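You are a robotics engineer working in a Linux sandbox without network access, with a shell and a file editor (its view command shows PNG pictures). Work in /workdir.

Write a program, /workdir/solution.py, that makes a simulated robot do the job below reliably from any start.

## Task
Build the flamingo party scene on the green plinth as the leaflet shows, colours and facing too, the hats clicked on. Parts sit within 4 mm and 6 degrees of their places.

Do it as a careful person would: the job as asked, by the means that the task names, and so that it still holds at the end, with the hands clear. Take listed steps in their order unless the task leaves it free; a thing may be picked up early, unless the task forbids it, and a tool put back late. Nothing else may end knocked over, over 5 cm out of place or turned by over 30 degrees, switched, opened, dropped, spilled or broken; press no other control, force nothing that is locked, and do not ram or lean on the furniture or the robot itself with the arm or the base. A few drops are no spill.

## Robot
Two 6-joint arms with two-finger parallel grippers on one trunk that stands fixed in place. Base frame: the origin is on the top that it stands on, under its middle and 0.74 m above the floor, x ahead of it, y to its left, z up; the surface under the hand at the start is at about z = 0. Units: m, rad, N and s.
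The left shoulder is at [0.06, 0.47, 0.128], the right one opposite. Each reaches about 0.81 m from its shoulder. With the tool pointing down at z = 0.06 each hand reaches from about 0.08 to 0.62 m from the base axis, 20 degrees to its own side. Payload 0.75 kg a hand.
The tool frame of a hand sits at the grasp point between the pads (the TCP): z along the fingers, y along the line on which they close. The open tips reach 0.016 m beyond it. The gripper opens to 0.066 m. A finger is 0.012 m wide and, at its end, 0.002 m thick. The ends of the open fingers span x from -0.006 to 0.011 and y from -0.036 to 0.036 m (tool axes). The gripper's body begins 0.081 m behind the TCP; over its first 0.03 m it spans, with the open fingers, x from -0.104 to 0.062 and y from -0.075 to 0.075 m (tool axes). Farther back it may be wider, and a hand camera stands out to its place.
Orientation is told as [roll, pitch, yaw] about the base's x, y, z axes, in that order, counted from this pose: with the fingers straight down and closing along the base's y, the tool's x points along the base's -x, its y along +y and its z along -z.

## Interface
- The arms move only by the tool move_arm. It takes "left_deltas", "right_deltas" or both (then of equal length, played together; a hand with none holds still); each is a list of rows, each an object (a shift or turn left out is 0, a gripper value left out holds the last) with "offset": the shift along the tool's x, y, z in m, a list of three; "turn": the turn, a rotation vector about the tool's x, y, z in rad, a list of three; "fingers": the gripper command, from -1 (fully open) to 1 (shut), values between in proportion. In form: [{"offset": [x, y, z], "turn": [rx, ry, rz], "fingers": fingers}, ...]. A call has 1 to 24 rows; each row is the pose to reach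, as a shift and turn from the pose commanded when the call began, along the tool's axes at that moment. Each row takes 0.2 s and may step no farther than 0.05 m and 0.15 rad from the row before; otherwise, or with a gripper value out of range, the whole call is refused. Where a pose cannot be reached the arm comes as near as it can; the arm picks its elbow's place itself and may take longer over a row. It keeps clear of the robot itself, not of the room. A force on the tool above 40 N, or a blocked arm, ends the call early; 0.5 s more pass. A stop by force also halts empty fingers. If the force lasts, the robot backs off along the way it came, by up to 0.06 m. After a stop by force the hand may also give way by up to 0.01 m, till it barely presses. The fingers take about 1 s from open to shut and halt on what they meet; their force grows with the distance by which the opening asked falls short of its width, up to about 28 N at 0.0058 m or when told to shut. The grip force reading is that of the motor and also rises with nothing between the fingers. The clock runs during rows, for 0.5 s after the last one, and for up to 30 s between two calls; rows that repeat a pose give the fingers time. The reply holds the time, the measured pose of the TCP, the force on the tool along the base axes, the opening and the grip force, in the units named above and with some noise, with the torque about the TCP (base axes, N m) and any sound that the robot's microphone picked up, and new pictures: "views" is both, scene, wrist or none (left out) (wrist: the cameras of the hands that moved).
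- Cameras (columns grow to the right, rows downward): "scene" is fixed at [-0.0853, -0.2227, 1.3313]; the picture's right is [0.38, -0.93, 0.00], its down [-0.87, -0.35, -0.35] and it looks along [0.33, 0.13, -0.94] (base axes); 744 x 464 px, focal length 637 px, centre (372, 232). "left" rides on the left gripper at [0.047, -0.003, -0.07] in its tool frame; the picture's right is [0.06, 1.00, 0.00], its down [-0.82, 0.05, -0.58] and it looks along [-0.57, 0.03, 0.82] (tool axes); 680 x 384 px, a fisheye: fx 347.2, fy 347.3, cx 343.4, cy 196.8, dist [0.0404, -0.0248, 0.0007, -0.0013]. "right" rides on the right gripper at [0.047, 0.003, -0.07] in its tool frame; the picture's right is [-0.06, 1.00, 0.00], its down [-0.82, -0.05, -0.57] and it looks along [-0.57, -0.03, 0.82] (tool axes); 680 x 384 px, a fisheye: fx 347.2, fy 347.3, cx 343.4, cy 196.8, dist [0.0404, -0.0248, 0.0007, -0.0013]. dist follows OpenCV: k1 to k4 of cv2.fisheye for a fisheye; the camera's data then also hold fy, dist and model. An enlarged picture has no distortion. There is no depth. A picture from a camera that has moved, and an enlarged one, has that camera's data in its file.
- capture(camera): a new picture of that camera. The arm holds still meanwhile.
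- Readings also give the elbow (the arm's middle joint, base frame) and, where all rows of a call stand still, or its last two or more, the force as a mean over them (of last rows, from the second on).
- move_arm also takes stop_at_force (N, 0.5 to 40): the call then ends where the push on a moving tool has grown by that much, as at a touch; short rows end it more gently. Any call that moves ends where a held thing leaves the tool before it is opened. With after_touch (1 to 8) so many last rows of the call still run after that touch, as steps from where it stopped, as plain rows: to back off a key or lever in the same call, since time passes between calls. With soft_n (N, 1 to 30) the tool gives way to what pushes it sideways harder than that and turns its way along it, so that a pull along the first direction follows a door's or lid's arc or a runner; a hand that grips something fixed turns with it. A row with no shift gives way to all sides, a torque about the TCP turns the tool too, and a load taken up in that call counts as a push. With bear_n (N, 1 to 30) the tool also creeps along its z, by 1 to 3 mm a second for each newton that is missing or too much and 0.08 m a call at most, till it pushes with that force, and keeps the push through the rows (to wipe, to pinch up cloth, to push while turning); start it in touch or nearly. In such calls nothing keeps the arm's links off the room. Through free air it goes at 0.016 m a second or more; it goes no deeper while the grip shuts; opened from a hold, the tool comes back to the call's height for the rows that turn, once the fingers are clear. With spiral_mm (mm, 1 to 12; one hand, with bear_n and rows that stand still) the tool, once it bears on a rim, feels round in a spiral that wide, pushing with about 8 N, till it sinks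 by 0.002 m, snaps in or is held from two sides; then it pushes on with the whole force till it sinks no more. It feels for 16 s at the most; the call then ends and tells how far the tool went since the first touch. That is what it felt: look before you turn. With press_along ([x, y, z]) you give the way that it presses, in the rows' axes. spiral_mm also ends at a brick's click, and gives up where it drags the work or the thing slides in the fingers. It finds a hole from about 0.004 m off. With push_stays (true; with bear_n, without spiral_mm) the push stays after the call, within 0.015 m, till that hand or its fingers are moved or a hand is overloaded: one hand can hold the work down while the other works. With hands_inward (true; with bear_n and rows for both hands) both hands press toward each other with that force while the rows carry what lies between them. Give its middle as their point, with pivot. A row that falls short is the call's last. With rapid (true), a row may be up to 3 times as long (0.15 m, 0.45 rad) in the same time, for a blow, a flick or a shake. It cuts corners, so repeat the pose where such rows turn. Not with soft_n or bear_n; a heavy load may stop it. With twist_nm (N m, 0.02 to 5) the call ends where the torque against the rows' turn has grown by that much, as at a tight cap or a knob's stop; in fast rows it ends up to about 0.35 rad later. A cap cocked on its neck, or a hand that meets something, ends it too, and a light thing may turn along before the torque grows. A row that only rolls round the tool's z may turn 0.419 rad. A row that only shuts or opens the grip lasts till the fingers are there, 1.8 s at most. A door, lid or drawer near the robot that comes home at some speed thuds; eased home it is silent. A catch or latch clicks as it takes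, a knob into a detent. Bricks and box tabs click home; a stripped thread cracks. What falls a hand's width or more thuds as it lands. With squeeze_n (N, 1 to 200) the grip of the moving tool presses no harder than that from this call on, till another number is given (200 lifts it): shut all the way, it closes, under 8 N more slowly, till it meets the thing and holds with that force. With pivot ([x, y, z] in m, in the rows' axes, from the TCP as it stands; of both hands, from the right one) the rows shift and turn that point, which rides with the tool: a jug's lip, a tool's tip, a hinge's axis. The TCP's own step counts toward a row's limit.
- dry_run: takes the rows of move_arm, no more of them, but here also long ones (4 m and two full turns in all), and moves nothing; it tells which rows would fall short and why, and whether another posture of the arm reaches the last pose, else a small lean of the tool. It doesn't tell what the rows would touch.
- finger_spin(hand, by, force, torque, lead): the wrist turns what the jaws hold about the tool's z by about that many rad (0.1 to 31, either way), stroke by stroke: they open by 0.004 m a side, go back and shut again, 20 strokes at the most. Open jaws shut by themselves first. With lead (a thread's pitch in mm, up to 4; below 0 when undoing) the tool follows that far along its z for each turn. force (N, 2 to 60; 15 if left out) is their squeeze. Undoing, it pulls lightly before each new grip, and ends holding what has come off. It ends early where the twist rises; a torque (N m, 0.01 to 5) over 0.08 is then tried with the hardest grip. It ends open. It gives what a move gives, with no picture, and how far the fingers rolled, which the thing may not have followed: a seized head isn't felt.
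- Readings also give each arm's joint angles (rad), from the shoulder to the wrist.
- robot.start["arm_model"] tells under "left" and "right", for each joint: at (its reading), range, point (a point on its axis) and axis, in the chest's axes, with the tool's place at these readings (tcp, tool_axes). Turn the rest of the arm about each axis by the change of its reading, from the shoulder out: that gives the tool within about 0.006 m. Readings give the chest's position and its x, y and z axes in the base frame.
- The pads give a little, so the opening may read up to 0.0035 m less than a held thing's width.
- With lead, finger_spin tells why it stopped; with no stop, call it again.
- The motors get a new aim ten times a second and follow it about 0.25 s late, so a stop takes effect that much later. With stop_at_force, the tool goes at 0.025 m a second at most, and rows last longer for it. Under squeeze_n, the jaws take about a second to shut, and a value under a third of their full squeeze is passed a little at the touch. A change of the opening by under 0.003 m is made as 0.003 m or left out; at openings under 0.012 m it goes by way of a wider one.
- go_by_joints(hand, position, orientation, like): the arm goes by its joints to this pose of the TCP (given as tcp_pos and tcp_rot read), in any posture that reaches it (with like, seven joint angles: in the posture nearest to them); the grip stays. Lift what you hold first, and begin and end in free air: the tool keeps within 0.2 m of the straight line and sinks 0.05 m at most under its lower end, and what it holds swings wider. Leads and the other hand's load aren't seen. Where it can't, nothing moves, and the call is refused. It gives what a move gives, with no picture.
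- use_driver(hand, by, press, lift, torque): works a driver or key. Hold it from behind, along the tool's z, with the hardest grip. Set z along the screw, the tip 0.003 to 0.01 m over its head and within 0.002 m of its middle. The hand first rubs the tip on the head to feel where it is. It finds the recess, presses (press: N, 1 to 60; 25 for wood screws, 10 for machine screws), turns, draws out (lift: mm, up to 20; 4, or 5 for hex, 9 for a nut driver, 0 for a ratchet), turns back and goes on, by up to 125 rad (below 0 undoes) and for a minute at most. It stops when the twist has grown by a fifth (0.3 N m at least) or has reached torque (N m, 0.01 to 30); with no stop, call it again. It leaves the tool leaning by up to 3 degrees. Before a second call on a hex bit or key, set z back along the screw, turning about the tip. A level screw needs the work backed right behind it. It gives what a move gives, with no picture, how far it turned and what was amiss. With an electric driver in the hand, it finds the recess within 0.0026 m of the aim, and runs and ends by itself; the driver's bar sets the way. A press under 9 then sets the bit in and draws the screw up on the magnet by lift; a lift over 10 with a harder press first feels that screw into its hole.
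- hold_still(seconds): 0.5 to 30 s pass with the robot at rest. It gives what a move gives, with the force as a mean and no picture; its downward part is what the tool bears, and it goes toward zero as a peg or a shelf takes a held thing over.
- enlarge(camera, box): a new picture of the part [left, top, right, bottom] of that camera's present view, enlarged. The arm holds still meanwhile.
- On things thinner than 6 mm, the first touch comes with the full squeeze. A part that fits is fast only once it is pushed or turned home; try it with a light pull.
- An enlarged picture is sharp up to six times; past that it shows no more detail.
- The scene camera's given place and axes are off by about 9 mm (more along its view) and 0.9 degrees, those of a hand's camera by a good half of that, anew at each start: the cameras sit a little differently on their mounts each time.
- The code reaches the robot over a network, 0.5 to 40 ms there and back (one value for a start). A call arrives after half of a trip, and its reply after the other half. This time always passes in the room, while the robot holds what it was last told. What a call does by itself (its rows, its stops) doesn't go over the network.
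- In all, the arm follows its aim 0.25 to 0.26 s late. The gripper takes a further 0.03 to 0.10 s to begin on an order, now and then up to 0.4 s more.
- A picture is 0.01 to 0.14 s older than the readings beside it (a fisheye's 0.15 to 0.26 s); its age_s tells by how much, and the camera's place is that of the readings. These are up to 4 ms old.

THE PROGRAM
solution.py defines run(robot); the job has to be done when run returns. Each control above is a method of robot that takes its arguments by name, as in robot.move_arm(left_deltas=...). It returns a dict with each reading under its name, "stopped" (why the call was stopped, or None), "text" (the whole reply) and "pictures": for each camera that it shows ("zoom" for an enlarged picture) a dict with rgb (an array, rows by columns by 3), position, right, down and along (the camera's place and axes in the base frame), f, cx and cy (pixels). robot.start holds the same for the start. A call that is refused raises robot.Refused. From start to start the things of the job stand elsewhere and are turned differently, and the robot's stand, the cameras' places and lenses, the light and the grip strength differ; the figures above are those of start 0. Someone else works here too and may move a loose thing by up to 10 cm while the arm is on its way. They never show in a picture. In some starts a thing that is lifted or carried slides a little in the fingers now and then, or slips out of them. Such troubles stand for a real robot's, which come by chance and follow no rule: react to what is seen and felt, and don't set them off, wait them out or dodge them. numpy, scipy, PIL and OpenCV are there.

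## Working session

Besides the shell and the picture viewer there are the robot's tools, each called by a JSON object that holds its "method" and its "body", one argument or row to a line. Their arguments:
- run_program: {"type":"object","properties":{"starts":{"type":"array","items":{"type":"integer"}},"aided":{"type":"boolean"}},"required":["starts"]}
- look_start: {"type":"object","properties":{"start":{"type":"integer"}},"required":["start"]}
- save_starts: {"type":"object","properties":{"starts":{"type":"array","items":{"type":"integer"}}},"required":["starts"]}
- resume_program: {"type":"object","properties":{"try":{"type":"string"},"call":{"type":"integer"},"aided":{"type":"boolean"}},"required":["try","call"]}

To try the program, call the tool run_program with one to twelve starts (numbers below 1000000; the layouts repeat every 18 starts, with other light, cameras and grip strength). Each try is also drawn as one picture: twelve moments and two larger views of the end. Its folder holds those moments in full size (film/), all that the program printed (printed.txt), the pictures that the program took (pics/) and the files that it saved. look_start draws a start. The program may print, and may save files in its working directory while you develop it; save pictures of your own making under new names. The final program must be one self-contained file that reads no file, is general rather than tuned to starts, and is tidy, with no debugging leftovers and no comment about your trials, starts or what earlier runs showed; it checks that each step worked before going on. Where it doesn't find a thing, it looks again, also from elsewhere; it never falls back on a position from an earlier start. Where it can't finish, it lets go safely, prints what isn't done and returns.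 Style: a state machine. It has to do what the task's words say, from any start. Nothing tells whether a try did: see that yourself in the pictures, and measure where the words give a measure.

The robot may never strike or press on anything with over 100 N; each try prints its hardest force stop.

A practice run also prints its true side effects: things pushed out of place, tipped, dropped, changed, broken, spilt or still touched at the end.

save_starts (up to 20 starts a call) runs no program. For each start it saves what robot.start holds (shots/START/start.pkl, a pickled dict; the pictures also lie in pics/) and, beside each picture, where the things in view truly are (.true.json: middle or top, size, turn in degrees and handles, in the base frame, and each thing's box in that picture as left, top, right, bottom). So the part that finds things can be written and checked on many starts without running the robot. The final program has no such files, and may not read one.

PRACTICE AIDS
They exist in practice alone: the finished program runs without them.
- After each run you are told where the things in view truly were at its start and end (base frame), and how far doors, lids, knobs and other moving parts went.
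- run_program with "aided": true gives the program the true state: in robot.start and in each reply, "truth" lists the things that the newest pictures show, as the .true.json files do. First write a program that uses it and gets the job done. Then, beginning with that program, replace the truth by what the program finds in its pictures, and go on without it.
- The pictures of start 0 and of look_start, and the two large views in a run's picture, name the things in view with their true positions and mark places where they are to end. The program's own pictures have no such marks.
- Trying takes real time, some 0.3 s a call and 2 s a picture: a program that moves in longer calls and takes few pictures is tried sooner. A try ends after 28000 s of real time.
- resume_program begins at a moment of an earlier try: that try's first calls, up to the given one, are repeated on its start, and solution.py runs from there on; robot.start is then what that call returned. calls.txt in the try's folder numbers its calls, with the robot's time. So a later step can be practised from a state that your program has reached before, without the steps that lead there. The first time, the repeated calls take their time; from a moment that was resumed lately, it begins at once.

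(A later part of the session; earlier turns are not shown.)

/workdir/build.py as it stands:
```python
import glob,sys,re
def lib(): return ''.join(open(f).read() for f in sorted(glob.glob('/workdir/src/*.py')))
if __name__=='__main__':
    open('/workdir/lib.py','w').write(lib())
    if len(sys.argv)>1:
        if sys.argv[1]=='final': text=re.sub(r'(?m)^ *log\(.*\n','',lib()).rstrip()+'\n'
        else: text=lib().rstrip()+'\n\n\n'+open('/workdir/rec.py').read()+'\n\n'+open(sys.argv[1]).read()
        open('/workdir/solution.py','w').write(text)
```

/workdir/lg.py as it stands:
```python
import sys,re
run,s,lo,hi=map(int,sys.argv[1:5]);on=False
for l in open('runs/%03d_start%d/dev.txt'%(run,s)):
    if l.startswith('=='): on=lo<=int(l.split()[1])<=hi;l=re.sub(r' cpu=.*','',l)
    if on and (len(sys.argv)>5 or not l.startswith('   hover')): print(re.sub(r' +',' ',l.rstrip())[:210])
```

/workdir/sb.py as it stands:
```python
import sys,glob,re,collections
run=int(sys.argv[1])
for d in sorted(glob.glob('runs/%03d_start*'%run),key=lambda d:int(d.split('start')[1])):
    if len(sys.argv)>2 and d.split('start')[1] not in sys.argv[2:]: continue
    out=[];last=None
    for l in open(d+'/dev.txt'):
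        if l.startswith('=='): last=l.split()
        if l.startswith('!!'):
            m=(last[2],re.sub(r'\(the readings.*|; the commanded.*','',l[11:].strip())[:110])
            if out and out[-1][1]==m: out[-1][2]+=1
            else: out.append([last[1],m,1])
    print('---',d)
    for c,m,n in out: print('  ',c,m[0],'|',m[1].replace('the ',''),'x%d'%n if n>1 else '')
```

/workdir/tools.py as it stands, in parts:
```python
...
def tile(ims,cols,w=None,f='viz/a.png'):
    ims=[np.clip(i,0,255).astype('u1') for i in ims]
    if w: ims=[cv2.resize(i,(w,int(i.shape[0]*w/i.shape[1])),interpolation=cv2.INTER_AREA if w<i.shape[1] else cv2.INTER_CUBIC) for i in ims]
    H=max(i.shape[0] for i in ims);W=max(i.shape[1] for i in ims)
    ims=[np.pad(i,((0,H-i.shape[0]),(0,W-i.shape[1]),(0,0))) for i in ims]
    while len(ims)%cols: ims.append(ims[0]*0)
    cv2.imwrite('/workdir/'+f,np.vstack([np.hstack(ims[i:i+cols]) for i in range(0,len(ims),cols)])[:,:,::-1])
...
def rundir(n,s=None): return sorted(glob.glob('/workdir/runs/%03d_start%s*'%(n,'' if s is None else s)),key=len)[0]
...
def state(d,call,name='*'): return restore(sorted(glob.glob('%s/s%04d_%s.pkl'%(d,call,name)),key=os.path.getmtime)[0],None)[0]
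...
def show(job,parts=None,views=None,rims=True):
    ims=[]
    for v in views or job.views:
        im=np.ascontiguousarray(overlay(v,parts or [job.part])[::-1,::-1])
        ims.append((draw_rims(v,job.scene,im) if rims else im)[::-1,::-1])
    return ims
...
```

{"method": "run_program", "body": {
  "starts": [8,9,10,11,12,13,14,15,16,17]
}}

```text
start 8: the program ran to its end; ended at 1442 s after 790 calls; force stops 0; side effects: none; picture: runs/025_start8/film.png
truly, at the start (base frame, m): flamingo figure middle [0.427, 0.23, 0.067], turned -90.0 degrees; flamingo figure middle [0.427, 0.15, 0.061], turned -90.0 degrees; balloon bunch middle [0.377, 0.23, 0.03], turned -90.0 degrees; balloon bunch middle [0.377, 0.15, 0.03], turned -90.0 degrees; balloon bunch middle [0.327, 0.19, 0.03], turned -90.0 degrees; backdrop middle [0.477, 0.19, 0.091], turned -90.0 degrees; tall balloon middle [0.426, -0.346, 0.065], turned -90.0 degrees; tall balloon middle [0.468, -0.224, 0.065], turned -90.0 degrees; short balloon middle [0.301, -0.271, 0.013], turned 13.0 degrees; short balloon middle [0.322, -0.372, 0.011], turned -114.0 degrees; tall balloon middle [0.466, -0.304, 0.065], turned -90.0 degrees; tall balloon middle [0.427, -0.264, 0.065], turned -90.0 degrees; short balloon middle [0.466, 0.063, 0.013], turned -49.0 degrees; short balloon middle [0.466, -0.026, 0.013], turned 45.0 degrees; toy present middle [0.183, -0.381, 0.008], turned -31.0 degrees; toy present middle [0.17, -0.225, 0.014], turned -123.0 degrees
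truly, at the end (base frame, m): flamingo figure middle [0.322, -0.009, 0.071], turned -91.0 degrees; flamingo figure middle [0.321, -0.079, 0.065], turned 90.0 degrees; balloon bunch middle [0.264, 0.018, 0.034], turned -91.0 degrees; balloon bunch middle [0.292, -0.045, 0.034], turned -90.0 degrees; balloon bunch middle [0.263, -0.106, 0.034], turned -90.0 degrees; backdrop middle [0.358, -0.045, 0.095], turned -90.0 degrees; tall balloon middle [0.352, 0.037, 0.068], turned -57.0 degrees; tall balloon middle [0.335, 0.064, 0.068], turned -3.0 degrees; short balloon middle [0.31, 0.036, 0.049], turned -150.0 degrees; short balloon middle [0.283, 0.065, 0.049], turned 104.0 degrees; tall balloon middle [0.35, -0.132, 0.068], turned -75.0 degrees; tall balloon middle [0.333, -0.154, 0.069], turned -75.0 degrees; short balloon middle [0.307, -0.127, 0.049], turned -160.0 degrees; short balloon middle [0.283, -0.155, 0.049], turned 88.0 degrees; toy present middle [0.264, -0.028, 0.026], turned 179.0 degrees; toy present middle [0.263, -0.062, 0.026], turned -91.0 degrees
The scene is built.

start 9: the program ran to its end; ended at 1554 s after 832 calls; force stops 0; side effects: none; picture: runs/025_start9/film.png
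truly, at the start (base frame, m): flamingo figure middle [0.427, 0.23, 0.067], turned -90.0 degrees; flamingo figure middle [0.427, 0.15, 0.061], turned -90.0 degrees; balloon bunch middle [0.377, 0.23, 0.03], turned -90.0 degrees; balloon bunch middle [0.377, 0.15, 0.03], turned -90.0 degrees; balloon bunch middle [0.327, 0.19, 0.03], turned -90.0 degrees; backdrop middle [0.477, 0.19, 0.091], turned -90.0 degrees; tall balloon middle [0.427, -0.346, 0.065], turned -90.0 degrees; tall balloon middle [0.468, -0.223, 0.065], turned -90.0 degrees; short balloon middle [0.321, -0.365, 0.012], turned -134.0 degrees; short balloon middle [0.52, -0.365, 0.011], turned -155.0 degrees; tall balloon middle [0.466, -0.304, 0.065], turned -90.0 degrees; tall balloon middle [0.428, -0.264, 0.065], turned -90.0 degrees; short balloon middle [0.499, 0.007, 0.011], turned 82.0 degrees; short balloon middle [0.432, -0.137, 0.013], turned 35.0 degrees; toy present middle [0.229, -0.414, 0.014], turned 161.0 degrees; toy present middle [0.216, -0.181, 0.02], turned 28.0 degrees
truly, at the end (base frame, m): flamingo figure middle [0.322, -0.008, 0.071], turned -90.0 degrees; flamingo figure middle [0.324, -0.079, 0.065], turned 89.0 degrees; balloon bunch middle [0.266, 0.018, 0.034], turned -90.0 degrees; balloon bunch middle [0.294, -0.044, 0.034], turned -90.0 degrees; balloon bunch middle [0.266, -0.107, 0.034], turned -90.0 degrees; backdrop middle [0.36, -0.044, 0.095], turned -90.0 degrees; tall balloon middle [0.354, 0.039, 0.069], turned -28.0 degrees; tall balloon middle [0.334, 0.064, 0.069], turned -15.0 degrees; short balloon middle [0.31, 0.037, 0.049], turned 116.0 degrees; short balloon middle [0.286, 0.065, 0.049], turned -170.0 degrees; tall balloon middle [0.359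, -0.129, 0.069], turned -75.0 degrees; tall balloon middle [0.335, -0.154, 0.069], turned -74.0 degrees; short balloon middle [0.31, -0.125, 0.049], turned -15.0 degrees; short balloon middle [0.286, -0.154, 0.049], turned 91.0 degrees; toy present middle [0.266, -0.028, 0.026], turned -90.0 degrees; toy present middle [0.266, -0.062, 0.026], turned 88.0 degrees
The scene is built.

start 10: the program ran to its end; ended at 1531 s after 800 calls; force stops 0; side effects: none; picture: runs/025_start10/film.png
truly, at the start (base frame, m): flamingo figure middle [0.427, 0.23, 0.067], turned -90.0 degrees; flamingo figure middle [0.427, 0.15, 0.061], turned -90.0 degrees; balloon bunch middle [0.377, 0.23, 0.03], turned -90.0 degrees; balloon bunch middle [0.377, 0.15, 0.03], turned -90.0 degrees; balloon bunch middle [0.327, 0.19, 0.03], turned -90.0 degrees; backdrop middle [0.477, 0.19, 0.091], turned -90.0 degrees; tall balloon middle [0.427, -0.346, 0.065], turned -90.0 degrees; tall balloon middle [0.468, -0.223, 0.065], turned -90.0 degrees; short balloon middle [0.507, -0.319, 0.012], turned -159.0 degrees; short balloon middle [0.309, -0.369, 0.009], turned 25.0 degrees; tall balloon middle [0.466, -0.304, 0.065], turned -90.0 degrees; tall balloon middle [0.428, -0.264, 0.065], turned -90.0 degrees; short balloon middle [0.461, -0.157, 0.013], turned 80.0 degrees; short balloon middle [0.477, 0.069, 0.013], turned -137.0 degrees; toy present middle [0.253, -0.363, 0.02], turned 104.0 degrees; toy present middle [0.24, -0.27, 0.02], turned -48.0 degrees
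truly, at the end (base frame, m): flamingo figure middle [0.323, -0.01, 0.071], turned -90.0 degrees; flamingo figure middle [0.323, -0.08, 0.065], turned 90.0 degrees; balloon bunch middle [0.265, 0.017, 0.034], turned -90.0 degrees; balloon bunch middle [0.293, -0.046, 0.034], turned -89.0 degrees; balloon bunch middle [0.265, -0.107, 0.034], turned -90.0 degrees; backdrop middle [0.359, -0.046, 0.095], turned -90.0 degrees; tall balloon middle [0.354, 0.038, 0.069], turned -59.0 degrees; tall balloon middle [0.333, 0.066, 0.069], turned 15.0 degrees; short balloon middle [0.308, 0.035, 0.049], turned -151.0 degrees; short balloon middle [0.284, 0.063, 0.049], turned 151.0 degrees; tall balloon middle [0.356, -0.128, 0.069], turned -74.0 degrees; tall balloon middle [0.335, -0.156, 0.069], turned -73.0 degrees; short balloon middle [0.309, -0.128, 0.049], turned 79.0 degrees; short balloon middle [0.284, -0.156, 0.049], turned 141.0 degrees; toy present middle [0.264, -0.029, 0.026], turned 180.0 degrees; toy present middle [0.264, -0.063, 0.026], turned -1.0 degrees
The scene is built.

start 11: the program ran to its end; ended at 1294 s after 710 calls; force stops 0; side effects: none; picture: runs/025_start11/film.png
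truly, at the start (base frame, m): flamingo figure middle [0.427, 0.23, 0.067], turned -90.0 degrees; flamingo figure middle [0.427, 0.15, 0.061], turned -90.0 degrees; balloon bunch middle [0.377, 0.23, 0.03], turned -90.0 degrees; balloon bunch middle [0.377, 0.15, 0.03], turned -90.0 degrees; balloon bunch middle [0.327, 0.19, 0.03], turned -90.0 degrees; backdrop middle [0.477, 0.19, 0.091], turned -90.0 degrees; tall balloon middle [0.427, -0.346, 0.065], turned -90.0 degrees; tall balloon middle [0.468, -0.223, 0.065], turned -90.0 degrees; short balloon middle [0.382, -0.305, 0.045], turned -90.0 degrees; short balloon middle [0.487, -0.413, 0.007], turned 83.0 degrees; tall balloon middle [0.466, -0.304, 0.065], turned -90.0 degrees; tall balloon middle [0.428, -0.264, 0.065], turned -90.0 degrees; short balloon middle [0.455, -0.122, 0.013], turned 49.0 degrees; short balloon middle [0.336, -0.205, 0.024], turned 84.0 degrees; toy present middle [0.226, -0.327, 0.02], turned 25.0 degrees; toy present middle [0.229, -0.204, 0.02], turned 37.0 degrees
truly, at the end (base frame, m): flamingo figure middle [0.321, -0.009, 0.071], turned -90.0 degrees; flamingo figure middle [0.321, -0.079, 0.065], turned 90.0 degrees; balloon bunch middle [0.266, 0.018, 0.034], turned -91.0 degrees; balloon bunch middle [0.293, -0.045, 0.034], turned -90.0 degrees; balloon bunch middle [0.266, -0.106, 0.034], turned -90.0 degrees; backdrop middle [0.36, -0.044, 0.095], turned -90.0 degrees; tall balloon middle [0.355, 0.039, 0.069], turned -30.0 degrees; tall balloon middle [0.331, 0.07, 0.068], turned -1.0 degrees; short balloon middle [0.311, 0.039, 0.049], turned -62.0 degrees; short balloon middle [0.285, 0.065, 0.049], turned -112.0 degrees; tall balloon middle [0.355, -0.133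, 0.069], turned -75.0 degrees; tall balloon middle [0.33, -0.159, 0.068], turned -75.0 degrees; short balloon middle [0.311, -0.126, 0.049], turned 84.0 degrees; short balloon middle [0.286, -0.154, 0.049], turned -103.0 degrees; toy present middle [0.266, -0.028, 0.026], turned 90.0 degrees; toy present middle [0.266, -0.061, 0.026], turned 89.0 degrees
The scene is built.

start 12: the program ran to its end; ended at 1566 s after 838 calls; force stops 0; side effects: none; picture: runs/025_start12/film.png
truly, at the start (base frame, m): flamingo figure middle [0.427, 0.23, 0.067], turned -90.0 degrees; flamingo figure middle [0.427, 0.15, 0.061], turned -90.0 degrees; balloon bunch middle [0.377, 0.23, 0.03], turned -90.0 degrees; balloon bunch middle [0.377, 0.15, 0.03], turned -90.0 degrees; balloon bunch middle [0.327, 0.19, 0.03], turned -90.0 degrees; backdrop middle [0.477, 0.19, 0.091], turned -90.0 degrees; tall balloon middle [0.426, -0.346, 0.065], turned -90.0 degrees; tall balloon middle [0.468, -0.224, 0.065], turned -90.0 degrees; short balloon middle [0.349, -0.408, 0.007], turned -101.0 degrees; short balloon middle [0.508, -0.355, 0.009], turned 134.0 degrees; tall balloon middle [0.466, -0.304, 0.065], turned -90.0 degrees; tall balloon middle [0.427, -0.264, 0.065], turned -90.0 degrees; short balloon middle [0.428, -0.125, 0.013], turned 74.0 degrees; short balloon middle [0.518, -0.152, 0.01], turned -30.0 degrees; toy present middle [0.276, -0.279, 0.02], turned 69.0 degrees; toy present middle [0.164, -0.18, 0.014], turned -20.0 degrees
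truly, at the end (base frame, m): flamingo figure middle [0.326, -0.009, 0.071], turned -90.0 degrees; flamingo figure middle [0.324, -0.079, 0.065], turned 90.0 degrees; balloon bunch middle [0.266, 0.017, 0.034], turned -90.0 degrees; balloon bunch middle [0.294, -0.045, 0.034], turned -90.0 degrees; balloon bunch middle [0.266, -0.107, 0.034], turned -90.0 degrees; backdrop middle [0.36, -0.045, 0.095], turned -90.0 degrees; tall balloon middle [0.358, 0.038, 0.069], turned -59.0 degrees; tall balloon middle [0.337, 0.066, 0.069], turned -105.0 degrees; short balloon middle [0.31, 0.036, 0.049], turned -3.0 degrees; short balloon middle [0.286, 0.065, 0.049], turned 72.0 degrees; tall balloon middle [0.357, -0.127, 0.069], turned -75.0 degrees; tall balloon middle [0.331, -0.16, 0.068], turned -75.0 degrees; short balloon middle [0.311, -0.125, 0.049], turned 75.0 degrees; short balloon middle [0.286, -0.156, 0.049], turned -152.0 degrees; toy present middle [0.267, -0.028, 0.026], turned 90.0 degrees; toy present middle [0.266, -0.062, 0.026], turned 0.0 degrees
The scene is built.

start 13: the program ran to its end; ended at 1324 s after 703 calls; force stops 0; side effects: none; picture: runs/025_start13/film.png
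truly, at the start (base frame, m): flamingo figure middle [0.377, 0.23, 0.067], turned -90.0 degrees; flamingo figure middle [0.377, 0.15, 0.061], turned -90.0 degrees; balloon bunch middle [0.327, 0.23, 0.03], turned -90.0 degrees; balloon bunch middle [0.327, 0.15, 0.03], turned -90.0 degrees; balloon bunch middle [0.277, 0.19, 0.03], turned -90.0 degrees; backdrop middle [0.427, 0.19, 0.091], turned -90.0 degrees; tall balloon middle [0.377, -0.346, 0.065], turned -90.0 degrees; tall balloon middle [0.418, -0.224, 0.065], turned -90.0 degrees; short balloon middle [0.332, -0.305, 0.045], turned -90.0 degrees; short balloon middle [0.313, -0.289, 0.029], turned -162.0 degrees; tall balloon middle [0.416, -0.304, 0.065], turned -90.0 degrees; tall balloon middle [0.378, -0.264, 0.065], turned -90.0 degrees; short balloon middle [0.45, -0.174, 0.011], turned -111.0 degrees; short balloon middle [0.428, -0.121, 0.013], turned 28.0 degrees; toy present middle [0.243, -0.452, 0.014], turned 163.0 degrees; toy present middle [0.176, -0.073, 0.02], turned 19.0 degrees
truly, at the end (base frame, m): flamingo figure middle [0.274, -0.008, 0.071], turned -90.0 degrees; flamingo figure middle [0.274, -0.078, 0.065], turned 90.0 degrees; balloon bunch middle [0.216, 0.018, 0.034], turned -90.0 degrees; balloon bunch middle [0.244, -0.044, 0.034], turned -90.0 degrees; balloon bunch middle [0.216, -0.106, 0.034], turned -90.0 degrees; backdrop middle [0.31, -0.044, 0.095], turned -90.0 degrees; tall balloon middle [0.308, 0.04, 0.069], turned -60.0 degrees; tall balloon middle [0.283, 0.071, 0.069], turned -14.0 degrees; short balloon middle [0.261, 0.039, 0.049], turned -45.0 degrees; short balloon middle [0.236, 0.066, 0.049], turned -48.0 degrees; tall balloon middle [0.306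, -0.127, 0.069], turned -68.0 degrees; tall balloon middle [0.284, -0.159, 0.069], turned -75.0 degrees; short balloon middle [0.26, -0.126, 0.049], turned 75.0 degrees; short balloon middle [0.236, -0.154, 0.049], turned 87.0 degrees; toy present middle [0.216, -0.028, 0.026], turned -91.0 degrees; toy present middle [0.216, -0.062, 0.026], turned 0.0 degrees
The scene is built.

start 14: the program ran to its end; ended at 1498 s after 834 calls; force stops 0; side effects: fs backdrop is still touched; picture: runs/025_start14/film.png
truly, at the start (base frame, m): flamingo figure middle [0.427, 0.23, 0.067], turned -90.0 degrees; flamingo figure middle [0.427, 0.15, 0.061], turned -90.0 degrees; balloon bunch middle [0.377, 0.23, 0.03], turned -90.0 degrees; balloon bunch middle [0.377, 0.15, 0.03], turned -90.0 degrees; balloon bunch middle [0.327, 0.19, 0.03], turned -90.0 degrees; backdrop middle [0.477, 0.19, 0.091], turned -90.0 degrees; tall balloon middle [0.426, -0.346, 0.065], turned -90.0 degrees; tall balloon middle [0.467, -0.224, 0.065], turned -90.0 degrees; short balloon middle [0.326, -0.307, 0.025], turned -59.0 degrees; short balloon middle [0.504, -0.286, 0.013], turned 11.0 degrees; tall balloon middle [0.466, -0.304, 0.065], turned -90.0 degrees; tall balloon middle [0.427, -0.264, 0.065], turned -90.0 degrees; short balloon middle [0.47, -0.073, 0.013], turned 83.0 degrees; short balloon middle [0.425, 0.033, 0.013], turned -116.0 degrees; toy present middle [0.278, -0.361, 0.02], turned 76.0 degrees; toy present middle [0.213, 0.09, 0.02], turned -105.0 degrees
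truly, at the end (base frame, m): flamingo figure middle [0.32, -0.009, 0.071], turned -90.0 degrees; flamingo figure middle [0.322, -0.078, 0.065], turned 90.0 degrees; balloon bunch middle [0.265, 0.018, 0.034], turned -91.0 degrees; balloon bunch middle [0.293, -0.045, 0.034], turned -91.0 degrees; balloon bunch middle [0.264, -0.106, 0.034], turned -90.0 degrees; backdrop middle [0.091, -0.039, 0.049], turned -91.0 degrees; tall balloon middle [0.357, 0.04, 0.069], turned -59.0 degrees; tall balloon middle [0.331, 0.07, 0.068], turned -9.0 degrees; short balloon middle [0.311, 0.036, 0.049], turned -12.0 degrees; short balloon middle [0.137, -0.213, 0.007], turned -123.0 degrees; tall balloon middle [0.353, -0.131, 0.069], turned -75.0 degrees; tall balloon middle [0.335, -0.154, 0.068], turned -81.0 degrees; short balloon middle [0.308, -0.127, 0.049], turned 113.0 degrees; short balloon middle [0.284, -0.156, 0.049], turned 71.0 degrees; toy present middle [0.265, -0.028, 0.026], turned 180.0 degrees; toy present middle [0.264, -0.062, 0.026], turned -91.0 degrees
Not done: the orange short balloon is not in its place (the orange short balloon did not find its way in).
Not done: the pale backdrop is not in its place (there is no room to bring the pale backdrop to its seat).

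start 15: the program ran to its end; ended at 1382 s after 732 calls; force stops 0; side effects: none; picture: runs/025_start15/film.png
truly, at the start (base frame, m): flamingo figure middle [0.427, 0.23, 0.067], turned -90.0 degrees; flamingo figure middle [0.427, 0.15, 0.061], turned -90.0 degrees; balloon bunch middle [0.377, 0.23, 0.03], turned -90.0 degrees; balloon bunch middle [0.377, 0.15, 0.03], turned -90.0 degrees; balloon bunch middle [0.327, 0.19, 0.03], turned -90.0 degrees; backdrop middle [0.477, 0.19, 0.091], turned -90.0 degrees; tall balloon middle [0.426, -0.346, 0.065], turned -90.0 degrees; tall balloon middle [0.468, -0.224, 0.065], turned -90.0 degrees; short balloon middle [0.382, -0.305, 0.045], turned -90.0 degrees; short balloon middle [0.302, -0.252, 0.013], turned -15.0 degrees; tall balloon middle [0.466, -0.304, 0.065], turned -90.0 degrees; tall balloon middle [0.427, -0.264, 0.065], turned -90.0 degrees; short balloon middle [0.495, -0.174, 0.013], turned 16.0 degrees; short balloon middle [0.386, -0.167, 0.013], turned -55.0 degrees; toy present middle [0.214, -0.4, 0.014], turned -102.0 degrees; toy present middle [0.113, -0.17, 0.014], turned -135.0 degrees
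truly, at the end (base frame, m): flamingo figure middle [0.323, -0.008, 0.071], turned -90.0 degrees; flamingo figure middle [0.323, -0.079, 0.065], turned 90.0 degrees; balloon bunch middle [0.265, 0.018, 0.034], turned -90.0 degrees; balloon bunch middle [0.293, -0.044, 0.034], turned -90.0 degrees; balloon bunch middle [0.264, -0.106, 0.034], turned -90.0 degrees; backdrop middle [0.357, -0.044, 0.095], turned -90.0 degrees; tall balloon middle [0.356, 0.038, 0.069], turned -58.0 degrees; tall balloon middle [0.333, 0.07, 0.069], turned 0.0 degrees; short balloon middle [0.308, 0.036, 0.049], turned -60.0 degrees; short balloon middle [0.284, 0.065, 0.049], turned 119.0 degrees; tall balloon middle [0.355, -0.133, 0.069], turned -75.0 degrees; tall balloon middle [0.33, -0.16, 0.068], turned -75.0 degrees; short balloon middle [0.31, -0.128, 0.049], turned -150.0 degrees; short balloon middle [0.284, -0.154, 0.049], turned -88.0 degrees; toy present middle [0.264, -0.028, 0.026], turned 0.0 degrees; toy present middle [0.265, -0.062, 0.026], turned -91.0 degrees
The scene is built.

start 16: the program ran to its end; ended at 1213 s after 640 calls; force stops 0; side effects: none; picture: runs/025_start16/film.png
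truly, at the start (base frame, m): flamingo figure middle [0.377, 0.23, 0.067], turned -90.0 degrees; flamingo figure middle [0.377, 0.15, 0.061], turned -90.0 degrees; balloon bunch middle [0.327, 0.23, 0.03], turned -90.0 degrees; balloon bunch middle [0.327, 0.15, 0.03], turned -90.0 degrees; balloon bunch middle [0.277, 0.19, 0.03], turned -90.0 degrees; backdrop middle [0.427, 0.19, 0.091], turned -90.0 degrees; tall balloon middle [0.377, -0.346, 0.065], turned -90.0 degrees; tall balloon middle [0.417, -0.224, 0.065], turned -90.0 degrees; short balloon middle [0.459, -0.391, 0.007], turned 160.0 degrees; short balloon middle [0.31, -0.308, 0.029], turned 162.0 degrees; tall balloon middle [0.416, -0.304, 0.065], turned -90.0 degrees; tall balloon middle [0.378, -0.264, 0.065], turned -90.0 degrees; short balloon middle [0.393, -0.191, 0.013], turned -44.0 degrees; short balloon middle [0.404, -0.138, 0.013], turned 146.0 degrees; toy present middle [0.232, -0.303, 0.02], turned 158.0 degrees; toy present middle [0.178, -0.227, 0.02], turned 115.0 degrees
truly, at the end (base frame, m): flamingo figure middle [0.273, -0.009, 0.071], turned -90.0 degrees; flamingo figure middle [0.272, -0.079, 0.065], turned 90.0 degrees; balloon bunch middle [0.215, 0.017, 0.034], turned -91.0 degrees; balloon bunch middle [0.243, -0.045, 0.034], turned -90.0 degrees; balloon bunch middle [0.214, -0.107, 0.034], turned -90.0 degrees; backdrop middle [0.306, -0.045, 0.095], turned -90.0 degrees; tall balloon middle [0.302, 0.038, 0.068], turned -75.0 degrees; tall balloon middle [0.283, 0.069, 0.069], turned -29.0 degrees; short balloon middle [0.259, 0.037, 0.049], turned -89.0 degrees; short balloon middle [0.235, 0.065, 0.049], turned 55.0 degrees; tall balloon middle [0.304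, -0.132, 0.069], turned -60.0 degrees; tall balloon middle [0.28, -0.16, 0.068], turned -87.0 degrees; short balloon middle [0.258, -0.128, 0.049], turned -100.0 degrees; short balloon middle [0.233, -0.156, 0.049], turned 98.0 degrees; toy present middle [0.215, -0.028, 0.026], turned 178.0 degrees; toy present middle [0.214, -0.062, 0.026], turned 179.0 degrees
The scene is built.

start 17: the program ran to its end; ended at 1394 s after 732 calls; force stops 0; side effects: none; picture: runs/025_start17/film.png
truly, at the start (base frame, m): flamingo figure middle [0.427, 0.23, 0.067], turned -90.0 degrees; flamingo figure middle [0.427, 0.15, 0.061], turned -90.0 degrees; balloon bunch middle [0.377, 0.23, 0.03], turned -90.0 degrees; balloon bunch middle [0.377, 0.15, 0.03], turned -90.0 degrees; balloon bunch middle [0.327, 0.19, 0.03], turned -90.0 degrees; backdrop middle [0.477, 0.19, 0.091], turned -90.0 degrees; tall balloon middle [0.426, -0.346, 0.065], turned -90.0 degrees; tall balloon middle [0.468, -0.224, 0.065], turned -90.0 degrees; short balloon middle [0.351, -0.383, 0.009], turned -71.0 degrees; short balloon middle [0.306, -0.283, 0.013], turned 170.0 degrees; tall balloon middle [0.466, -0.304, 0.065], turned -90.0 degrees; tall balloon middle [0.427, -0.264, 0.065], turned -90.0 degrees; short balloon middle [0.458, 0.03, 0.013], turned -55.0 degrees; short balloon middle [0.382, -0.225, 0.045], turned -90.0 degrees; toy present middle [0.297, -0.402, 0.014], turned -49.0 degrees; toy present middle [0.145, -0.176, 0.014], turned -111.0 degrees
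truly, at the end (base frame, m): flamingo figure middle [0.323, -0.009, 0.071], turned -90.0 degrees; flamingo figure middle [0.321, -0.079, 0.065], turned 90.0 degrees; balloon bunch middle [0.265, 0.017, 0.034], turned -90.0 degrees; balloon bunch middle [0.293, -0.045, 0.034], turned -90.0 degrees; balloon bunch middle [0.265, -0.107, 0.034], turned -90.0 degrees; backdrop middle [0.162, -0.042, 0.083], turned -90.0 degrees; tall balloon middle [0.355, 0.04, 0.069], turned -54.0 degrees; tall balloon middle [0.334, 0.065, 0.069], turned -13.0 degrees; short balloon middle [0.31, 0.035, 0.049], turned -151.0 degrees; short balloon middle [0.284, 0.063, 0.049], turned 74.0 degrees; tall balloon middle [0.352, -0.132, 0.068], turned -75.0 degrees; tall balloon middle [0.331, -0.16, 0.069], turned -55.0 degrees; short balloon middle [0.31, -0.127, 0.049], turned 72.0 degrees; short balloon middle [0.286, -0.157, 0.049], turned -89.0 degrees; toy present middle [0.265, -0.029, 0.026], turned 0.0 degrees; toy present middle [0.265, -0.063, 0.026], turned -90.0 degrees
Not done: the pale backdrop is not in its place (there is no room to bring the pale backdrop to its seat).
```

```bash
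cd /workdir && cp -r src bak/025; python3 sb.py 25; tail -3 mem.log
```

```text
--- runs/025_start8
   171 insert | pink bunch did not find its way in x2
   407 insert | purple short balloon did not find its way in 
   618 insert | yellow tall balloon did not find its way in 
   715 insert | pale backdrop did not find its way in x2
   786 inspect | left hand found nowhere to look from 
--- runs/025_start9
   109 approach | blue present is no longer where it was 
   115 locate | blue present is not where it was 
   176 insert | pink bunch did not find its way in 
   538 insert | orange flamingo did not find its way in 
   828 inspect | left hand found nowhere to look from 
--- runs/025_start10
   344 insert | orange short balloon did not find its way in 
   524 measure | teal hat has moved in fingers 
   528 carry | there is no room to bring teal hat to its seat 
   530 put_down | there is no room to put teal hat down 
   622 release | yellow tall balloon was not seen in its seat 
   648 find_plinth | plinth was not found 
   655 carry | there is no room to bring yellow tall balloon to its seat 
   662 find_plinth | plinth has moved 
   710 release | orange tall balloon was not seen in its seat 
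   796 inspect | left hand found nowhere to look from 
--- runs/025_start11
   120 insert | blue present did not find its way in 
   203 insert | yellow bunch did not find its way in x2
   706 inspect | left hand found nowhere to look from 
--- runs/025_start12
   87 insert | teal present did not find its way in 
   316 locate | yellow short balloon is not where it was x3
   711 release | orange tall balloon was not seen in its seat 
   782 insert | pale backdrop did not find its way in 
   835 inspect | left hand found nowhere to look from 
--- runs/025_start13
   126 insert | blue present did not find its way in x2
   206 insert | yellow bunch did not find its way in x2
   699 inspect | left hand found nowhere to look from 
--- runs/025_start14
   315 insert | orange short balloon did not find its way in x20
   535 release | purple short balloon was not seen in its seat 
   542 locate | purple short balloon is not where it was 
   794 insert | pink tall balloon did not find its way in 
   826 carry | there is no room to bring pale backdrop to its seat x8
   832 inspect | left hand found nowhere to look from 
--- runs/025_start15
   207 insert | purple bunch did not find its way in 
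   433 release | orange flamingo was not seen in its seat 
   666 measure | seat of pale backdrop is not where it was 
   676 find_plinth | plinth has moved 
   683 carry | there is no room to bring pale backdrop to its seat 
   691 find_plinth | plinth has moved 
   699 carry | there is no room to bring pale backdrop to its seat 
   702 measure | pale backdrop has moved in fingers 
   729 inspect | left hand found nowhere to look from 
--- runs/025_start16
   457 carry | there is no room to bring teal hat to its seat 
   636 inspect | left hand found nowhere to look from 
--- runs/025_start17
   70 locate | teal present is not where it was 
   450 insert | orange flamingo did not find its way in 
   556 measure | purple tall balloon has moved in fingers 
   677 measure | seat of pale backdrop is not where it was 
   686 find_plinth | plinth has moved 
   693 carry | there is no room to bring pale backdrop to its seat 
   701 find_plinth | plinth has moved 
   708 carry | there is no room to bring pale backdrop to its seat 
   716 find_plinth | plinth was not found 
   724 carry | there is no room to bring pale backdrop to its seat x2
   730 inspect | left hand found nowhere to look from 
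19:43:13 372 3612 0.13
19:43:33 371 3613 0.09
19:43:53 373 3611 0.06
```

View /workdir/runs/025_start8/film.png

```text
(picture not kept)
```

```bash
cd /workdir && python3 lg.py 25 14 285 372 | cut -c1-170 | head -90; ls runs/025_start14 | grep -v '^s0' ; cat shots/0/pics/*scene.true.json | head -c 1500
```

```text
== 285 insert yellow short balloon t=530
 touch [-0.09 -0.58 -2.91] [-0.12 -0.29 -2.72] [-2.2, -2.6, 3.9]
 push 9.1 0.0 [-0.02 0.26 -9.26 6.69 3.57 -4.04] [0.9, 2.3, 4.3] []
 push 14.0 1 [ -0.35 0.16 -13.44 6.01 1.67 -2.11] [0.0, 1.6, 5.8] []
== 291 release yellow short balloon t=538
sits yellow short balloon 0.545 [ -0.4 -0.25 0.44 -12.84 -6.64 -2.5 ]
== 295 choose yellow short balloon t=542
== 295 locate orange short balloon t=542
found orange short balloon 0.889 [ 514.31 -310.15 18.14] [ 0.19 -0.97 0.14]
== 303 plan orange short balloon t=562
grip right [ 6.21 -1.66 54.84] [ 0.62 -0.17 -0.77] 27.5 4.243 False
== 303 approach orange short balloon t=562
approach 0.611 0.868 [-0.49 -0.47 -1.09]
== 306 grasp orange short balloon t=566
grasp error [-0.54 -0.93 -0.41 5.35 6.51 -4.26]
width 0.019 32.3
== 309 carry orange short balloon t=571
== 311 measure orange short balloon t=579
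in hand [ 2.25 -0.97 -1.95 0.19 -3.08 -52.98] 0.623 [ 0.19 0.23 0.16 5.51 4.07 100.84] plinth [316.14 -44.94] 5.156
== 315 insert orange short balloon t=588
 touch [ 0.1 0.54 -1.5 ] [-0.04 0.47 -0.17] [-1.2, -7.7, 3.6]
!! SETBACK the orange short balloon did not find its way in
== 320 recover orange short balloon t=595
== 320 carry orange short balloon t=595
== 321 measure orange short balloon t=596
in hand [ 0.93 0.22 -0.28 4.38 -6.13 20.66] 0.704 [ 0.15 0.24 0.15 4.63 2.89 85.66] plinth [317.05 -44.25] 6.891
== 325 insert orange short balloon t=603
 touch [-0.5 -0.85 -1.94] [-0.47 -0.29 -0.07] [0.2, -0.7, 4.1]
!! SETBACK the orange short balloon did not find its way in
== 332 recover orange short balloon t=613
== 332 carry orange short balloon t=613
== 333 measure orange short balloon t=615
in hand [ -0.26 0.05 -0.06 7.18 -1.82 -28.47] 0.707 [ 0.18 0.31 0.15 6.53 3.5 91.14] plinth [316.91 -44.58] 6.842
== 337 insert orange short balloon t=620
 touch [ 0.26 0.49 -1.1 ] [-0.01 0.59 -0.48] [-1.0, -5.4, 4.9]
!! SETBACK the orange short balloon did not find its way in
== 344 recover orange short balloon t=630
== 344 carry orange short balloon t=630
== 345 measure orange short balloon t=632
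in hand [ -1.04 -0.21 0.41 -14.37 5.75 -9.02] 0.7 [ 0.18 0.21 0.15 4.36 3.63 98.44] plinth [315.91 -45.05] 4.944
== 349 insert orange short balloon t=638
 touch [ 0.57 -0.02 1.86] [ 0.22 0.22 -0.18] [-1.1, -1.7, 5.0]
!! SETBACK the orange short balloon did not find its way in
== 358 recover orange short balloon t=652
== 358 carry orange short balloon t=652
== 359 measure orange short balloon t=654
in hand [ -1.14 -1.68 0.02 -23.65 33.9 28.41] 0.729 [ 0.15 0.39 0.2 45.42 15.51 72.37] plinth [316.69 -44.55] 5.97
== 363 insert orange short balloon t=658
 touch [-0.8 0.84 1.7 ] [-0.94 1.42 0.86] [-3.4, -14.2, 5.0]
!! SETBACK the orange short balloon did not find its way in
== 367 recover orange short balloon t=664
== 367 carry orange short balloon t=664
== 368 measure orange short balloon t=665
in hand [ 2.38 1.72 -0.19 32.17 -34.9 4.9 ] 0.776 [ 0.18 0.31 0.15 5.78 5.38 94.41] plinth [317.12 -44.52] 6.721
== 372 insert orange short balloon t=670
 touch [ 1.23 -0.68 2.27] [ 0.98 -0.57 0.67] [-2.0, -8.8, 4.3]
!! SETBACK the orange short balloon did not find its way in
calls.txt
dev.txt
film
film.png
log.pkl
pics
printed.txt
solution.py
{"time_s": 0.0, "things": [{"name": "flamingo figure", "centre": [0.427, 0.23, 0.067], "size": [0.058, 0.004, 0.118], "yaw": -90.0, "tilt": 0, "foot_top_z": [0.008, 0.126]}, {"name": "flamingo figure", "centre": [0.427, 0.15, 0.061], "size": [0.051, 0.004, 0.106], "yaw": -90.0, "tilt": 0, "foot_top_z": [0.008, 0.114], "box": [307, 169, 317, 186]}, {"name": "balloon bunch", "centre": [0.377, 0.23, 0.03], "size": [0.048, 0.004, 0.044], "yaw": -90.0, "tilt": 0, "foot_top_z": [0.008, 0.052], "box": [264, 184, 277, 193]}, {"name": "balloon bunch", "centre": [0.377, 0.15, 0.03], "size": [0.048, 0.004, 0.044], "yaw": -90.0, "tilt": 0, "foot_top_z": [0.008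, 0.052], "box": [289, 194, 310, 205]}, {"name": "balloon bunch", "centre": [0.327, 0.19, 0.03], "size": [0.048, 0.004, 0.044], "yaw": -90.0, "tilt": 0, "foot_top_z": [0.008, 0.052], "box": [263, 207, 284, 218]}, {"name": "backdrop", "centre": [0.477, 0.19, 0.091], "size": [0.13, 0.004, 0.166], "yaw": -90.0, "tilt": 0, "foot_top_z": [0.008, 0.174], "box": [269, 115, 328, 168]}, {"name": "tall balloon", "centre": [0.427, -0.346, 0.065], "size": [0.021, 0.02, 0.113], "yaw": -90.0, "tilt": 1, "foot_top_z": [0.008, 0.121], "box": [519, 241, 535, 260]}, {"name": "tall balloon", "centre": [0.467, -0.224, 0.065], "size": [0.021, 0.02, 0.113], "yaw": -90.0, "tilt": 1, "foot_top_z": [0.008, 0.121], "box": [474, 202, 483, 212]}, {"name": "short balloon", "centre": [0.394, -0.36, 0.026], "size": [0.021, 0.02, 0.074], "yaw": -59.0, "tilt": 74, 
```

```bash
cd /workdir && python3 lg.py 25 14 805 840 | cut -c1-190; echo; python3 lg.py 25 17 655 735 | cut -c1-190
```

```text
== 809 release pink tall balloon t=1450
sits pink tall balloon 0.688 [ -1.59 -1.08 1.51 -50.26 50.87 -1.74]
== 813 choose pink tall balloon t=1455
== 813 locate pale backdrop t=1455
found pale backdrop 0.739 [479.86 189.72 98.5 ] [ 0. -0. 1.]
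== 820 plan pale backdrop t=1471
grip left [ -0. -6.5 128.74] [-0. -0.5 -0.87] 11.0 1.73 False
== 820 approach pale backdrop t=1471
approach 0.924 0.821 [ 0.16 -0.04 0.09]
== 823 grasp pale backdrop t=1474
grasp error [-1.68 0.47 -3.02 0.53 2.8 8.84]
width 0.003 32.7
== 826 carry pale backdrop t=1480
!! SETBACK there is no room to bring the pale backdrop to its seat
== 826 recover pale backdrop t=1480
== 826 carry pale backdrop t=1480
!! SETBACK there is no room to bring the pale backdrop to its seat
== 826 recover pale backdrop t=1480
== 826 carry pale backdrop t=1480
!! SETBACK there is no room to bring the pale backdrop to its seat
== 826 recover pale backdrop t=1480
== 826 carry pale backdrop t=1480
!! SETBACK there is no room to bring the pale backdrop to its seat
== 826 recover pale backdrop t=1480
== 826 carry pale backdrop t=1480
!! SETBACK there is no room to bring the pale backdrop to its seat
== 826 recover pale backdrop t=1480
== 826 carry pale backdrop t=1480
!! SETBACK there is no room to bring the pale backdrop to its seat
== 826 recover pale backdrop t=1480
== 826 carry pale backdrop t=1480
!! SETBACK there is no room to bring the pale backdrop to its seat
== 826 recover pale backdrop t=1480
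== 826 carry pale backdrop t=1480
!! SETBACK there is no room to bring the pale backdrop to its seat
== 826 recover pale backdrop t=1480
== 826 put_down pale backdrop t=1480
== 832 choose pale backdrop t=1493
== 832 inspect None t=1493
!! SETBACK the left hand found nowhere to look from
== 834 recover None t=1498
== 834 choose None t=1498
== 834 finish None t=1498
END setbacks 19.4

== 659 release pink tall balloon t=1222
sits pink tall balloon 0.728 [ 1.34 0.68 0.72 23.64 -46.76 -9.97]
== 663 choose pink tall balloon t=1226
== 663 locate pale backdrop t=1226
found pale backdrop 0.776 [473.45 192.56 97.82] [-0.03 -0. 1. ]
== 670 plan pale backdrop t=1242
grip left [ -0. -6.5 128.74] [-0. -0.5 -0.87] 11.0 1.761 False
== 670 approach pale backdrop t=1242
approach 0.932 0.842 [-0.16 0.01 0.01]
== 673 grasp pale backdrop t=1245
grasp error [ 0.64 -0.84 -0.66 1.86 3.75 5.16]
width 0.003 27.7
== 676 carry pale backdrop t=1251
== 677 measure pale backdrop t=1256
!! SETBACK the seat of the pale backdrop is not where it was
== 681 recover pale backdrop t=1265
== 681 carry pale backdrop t=1265
== 682 measure pale backdrop t=1267
== 686 find_plinth pale backdrop t=1274
!! SETBACK the plinth has moved
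== 693 recover pale backdrop t=1290
== 693 carry pale backdrop t=1290
!! SETBACK there is no room to bring the pale backdrop to its seat
== 694 recover pale backdrop t=1294
== 694 carry pale backdrop t=1294
== 696 measure pale backdrop t=1302
== 701 find_plinth pale backdrop t=1312
!! SETBACK the plinth has moved
== 708 recover pale backdrop t=1329
== 708 carry pale backdrop t=1329
!! SETBACK there is no room to bring the pale backdrop to its seat
== 709 recover pale backdrop t=1333
== 709 carry pale backdrop t=1333
== 711 measure pale backdrop t=1340
== 716 find_plinth pale backdrop t=1350
!! SETBACK the plinth was not found
== 724 recover pale backdrop t=1372
== 724 carry pale backdrop t=1372
!! SETBACK there is no room to bring the pale backdrop to its seat
== 725 recover pale backdrop t=1376
== 725 carry pale backdrop t=1376
!! SETBACK there is no room to bring the pale backdrop to its seat
== 725 recover pale backdrop t=1376
== 725 put_down pale backdrop t=1376
== 730 choose pale backdrop t=1388
== 730 inspect None t=1388
!! SETBACK the left hand found nowhere to look from
== 732 recover None t=1394
== 732 choose None t=1394
== 732 finish None t=1394
END setbacks 10.7
```

```bash
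cd /workdir && export OMP_NUM_THREADS=1 OPENBLAS_NUM_THREADS=1 && cat > v.py <<'EOF'
from tools import *
j=state(rundir(25,14),315,'insert');j2=state(rundir(25,14),337,'insert')
ims=show(j)+show(j2)
tile(ims,2,560)
for v in j.views+j2.views: print(v.eye, v.T[:3,2])
EOF
python3 v.py; python3 lg.py 25 14 372 545 | grep -E "in hand|touch|sits|found" | cut -c1-150
```

```text
[0.33 0.2  0.12] [-0.25 -0.93 -0.28]
[0.41 0.1  0.15] [-0.87 -0.23 -0.44]
[0.29 0.24 0.14] [-0.   -0.96 -0.27]
[0.39 0.16 0.12] [-0.68 -0.68 -0.28]
 touch [ 1.23 -0.68 2.27] [ 0.98 -0.57 0.67] [-2.0, -8.8, 4.3]
in hand [ -1.05 -0.07 0.07 -4.63 8.56 -26.29] 0.614 [ 0.21 0.2 0.17 5.01 5.63 97.57] plinth [316.28 -44.79] 5.475
 touch [-0.93 -0.56 -3.81] [-1.13 -0.57 -0.26] [-1.8, -4.9, 3.1]
in hand [ 0.07 0.05 -0.16 3.09 -3.55 -19.81] 0.684 [ 0.22 0.19 0.15 3.82 4.5 94.23] plinth [316.47 -44.93] 5.837
 touch [ 1.41 1.6 -1.43] [1.63 1.85 0.56] [-2.0, -12.0, 3.9]
in hand [ 0.85 0.76 0.23 2.65 -3.4 56.41] 0.712 [ 0.2 0.24 0.19 5.13 4.02 92.55] plinth [316.44 -44.27] 4.584
 touch [ 0.63 -1.4 0.98] [ 0.17 -0.72 0.09] [-2.0, -7.9, 2.8]
in hand [ -0.13 0.09 0.39 -5.86 -3.84 -34.68] 0.635 [ 0.18 0.2 0.15 4.48 3.51 89.35] plinth [316.37 -44.33] 5.605
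 touch [-1.29 1.77 -3. ] [-0.78 2.47 0.96] [-3.6, -14.5, 4.3]
in hand [-0.42 -0.44 -0.06 -0.79 7.18 77.9 ] 0.631 [ 0.17 0.22 0.15 4.83 3.38 92.86] plinth [316.47 -44.29] 5.428
 touch [-2.33 -0.95 0.24] [-2.15 -0.84 1.21] [-0.7, -4.5, 5.7]
in hand [ 0.7 -0.02 -0.29 7.37 -1.83 27.51] 0.749 [ 0.15 0.25 0.16 4.88 2.81 92.4 ] plinth [317.13 -44.06] 6.532
 touch [ 2.18 -0.26 -2.85] [2.46 0.29 0.77] [-1.9, -13.9, 2.5]
in hand [ -1.3 0.05 0.4 -6.13 4.13 -46.12] 0.68 [ 0.18 0.21 0.16 4.48 3.55 102.28] plinth [316.15 -44.79] 4.682
 touch [-0.65 -1.98 3.22] [-0.68 -1.58 1.13] [-1.7, -9.8, 5.0]
in hand [ 0.63 -0.18 -0.36 6.52 1.19 16.04] 0.756 [ 0.17 0.3 0.15 5.67 3.19 87.49] plinth [317.03 -44.42] 6.124
 touch [0.24 1.88 1.41] [0.31 1.83 0.53] [-2.6, -11.6, 4.6]
in hand [ -0.71 -0.03 0.2 -0.06 5.54 -28.07] 0.722 [ 0.19 0.19 0.15 3.98 3.79 92.25] plinth [316.45 -44.76] 5.377
 touch [-2.23 0.85 -0.7 ] [-2.48 1.29 0.82] [-1.8, -9.2, 3.5]
in hand [ 0.98 0.65 -0.18 2.19 -4.97 17.5 ] 0.748 [ 0.15 0.25 0.16 4.64 2.78 92.29] plinth [317.05 -43.92] 6.451
 touch [ 1. -2.73 3.71] [ 0.75 -2.7 0.62] [-2.8, -11.4, 5.5]
in hand [-1.03 -0.91 0.43 -7.44 5.55 79.28] 0.704 [ 0.18 0.26 0.16 5.66 3.62 98.64] plinth [316.66 -44.94] 5.497
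 touch [2.19 1.78 1.12] [2.76 1.98 0.84] [-3.3, -15.4, 3.3]
in hand [ -0.17 0.24 0.02 0.8 6.21 -78.66] 0.711 [ 0.17 0.24 0.15 5.14 3.11 100.05] plinth [316.53 -44.79] 4.794
 touch [ 2.18 -2.34 1.45] [ 2.28 -2.34 0.83] [-0.6, -9.1, 4.8]
in hand [ -0.96 0.17 0.15 -0.48 2.62 -75.73] 0.668 [ 0.18 0.21 0.15 5. 3.41 84.99] plinth [316.12 -44.83] 4.47
 touch [-1.78 -2.25 1.06] [-0.96 -1.96 0.93] [-3.1, -15.2, 4.9]
in hand [ 0.19 0.41 0.15 -0.42 2.94 51.47] 0.704 [ 0.18 0.19 0.15 4.11 3.53 97.23] plinth [316.42 -44.35] 5.559
 touch [ 0.17 2.3 -1.21] [0.07 3.04 0.84] [-3.1, -12.3, 3.0]
found purple short balloon 0.887 [405.5 46.11 18.6 ] [-0.89 0.43 0.13]
in hand [ 2.18 -2.23 -0.56 -3.43 0.98 -0.95] 0.603 [ 0.19 0.21 0.14 4.56 4.39 94.28] plinth [315.61 -44.57] 4.735
 touch [ 0.35 0.38 -0.16] [-0.02 0.75 -5.16] [-2.5, 9.6, 2.8]
sits purple short balloon 0.336 [-0.19 0.16 0.84 44.64 17.32 1.66]
```

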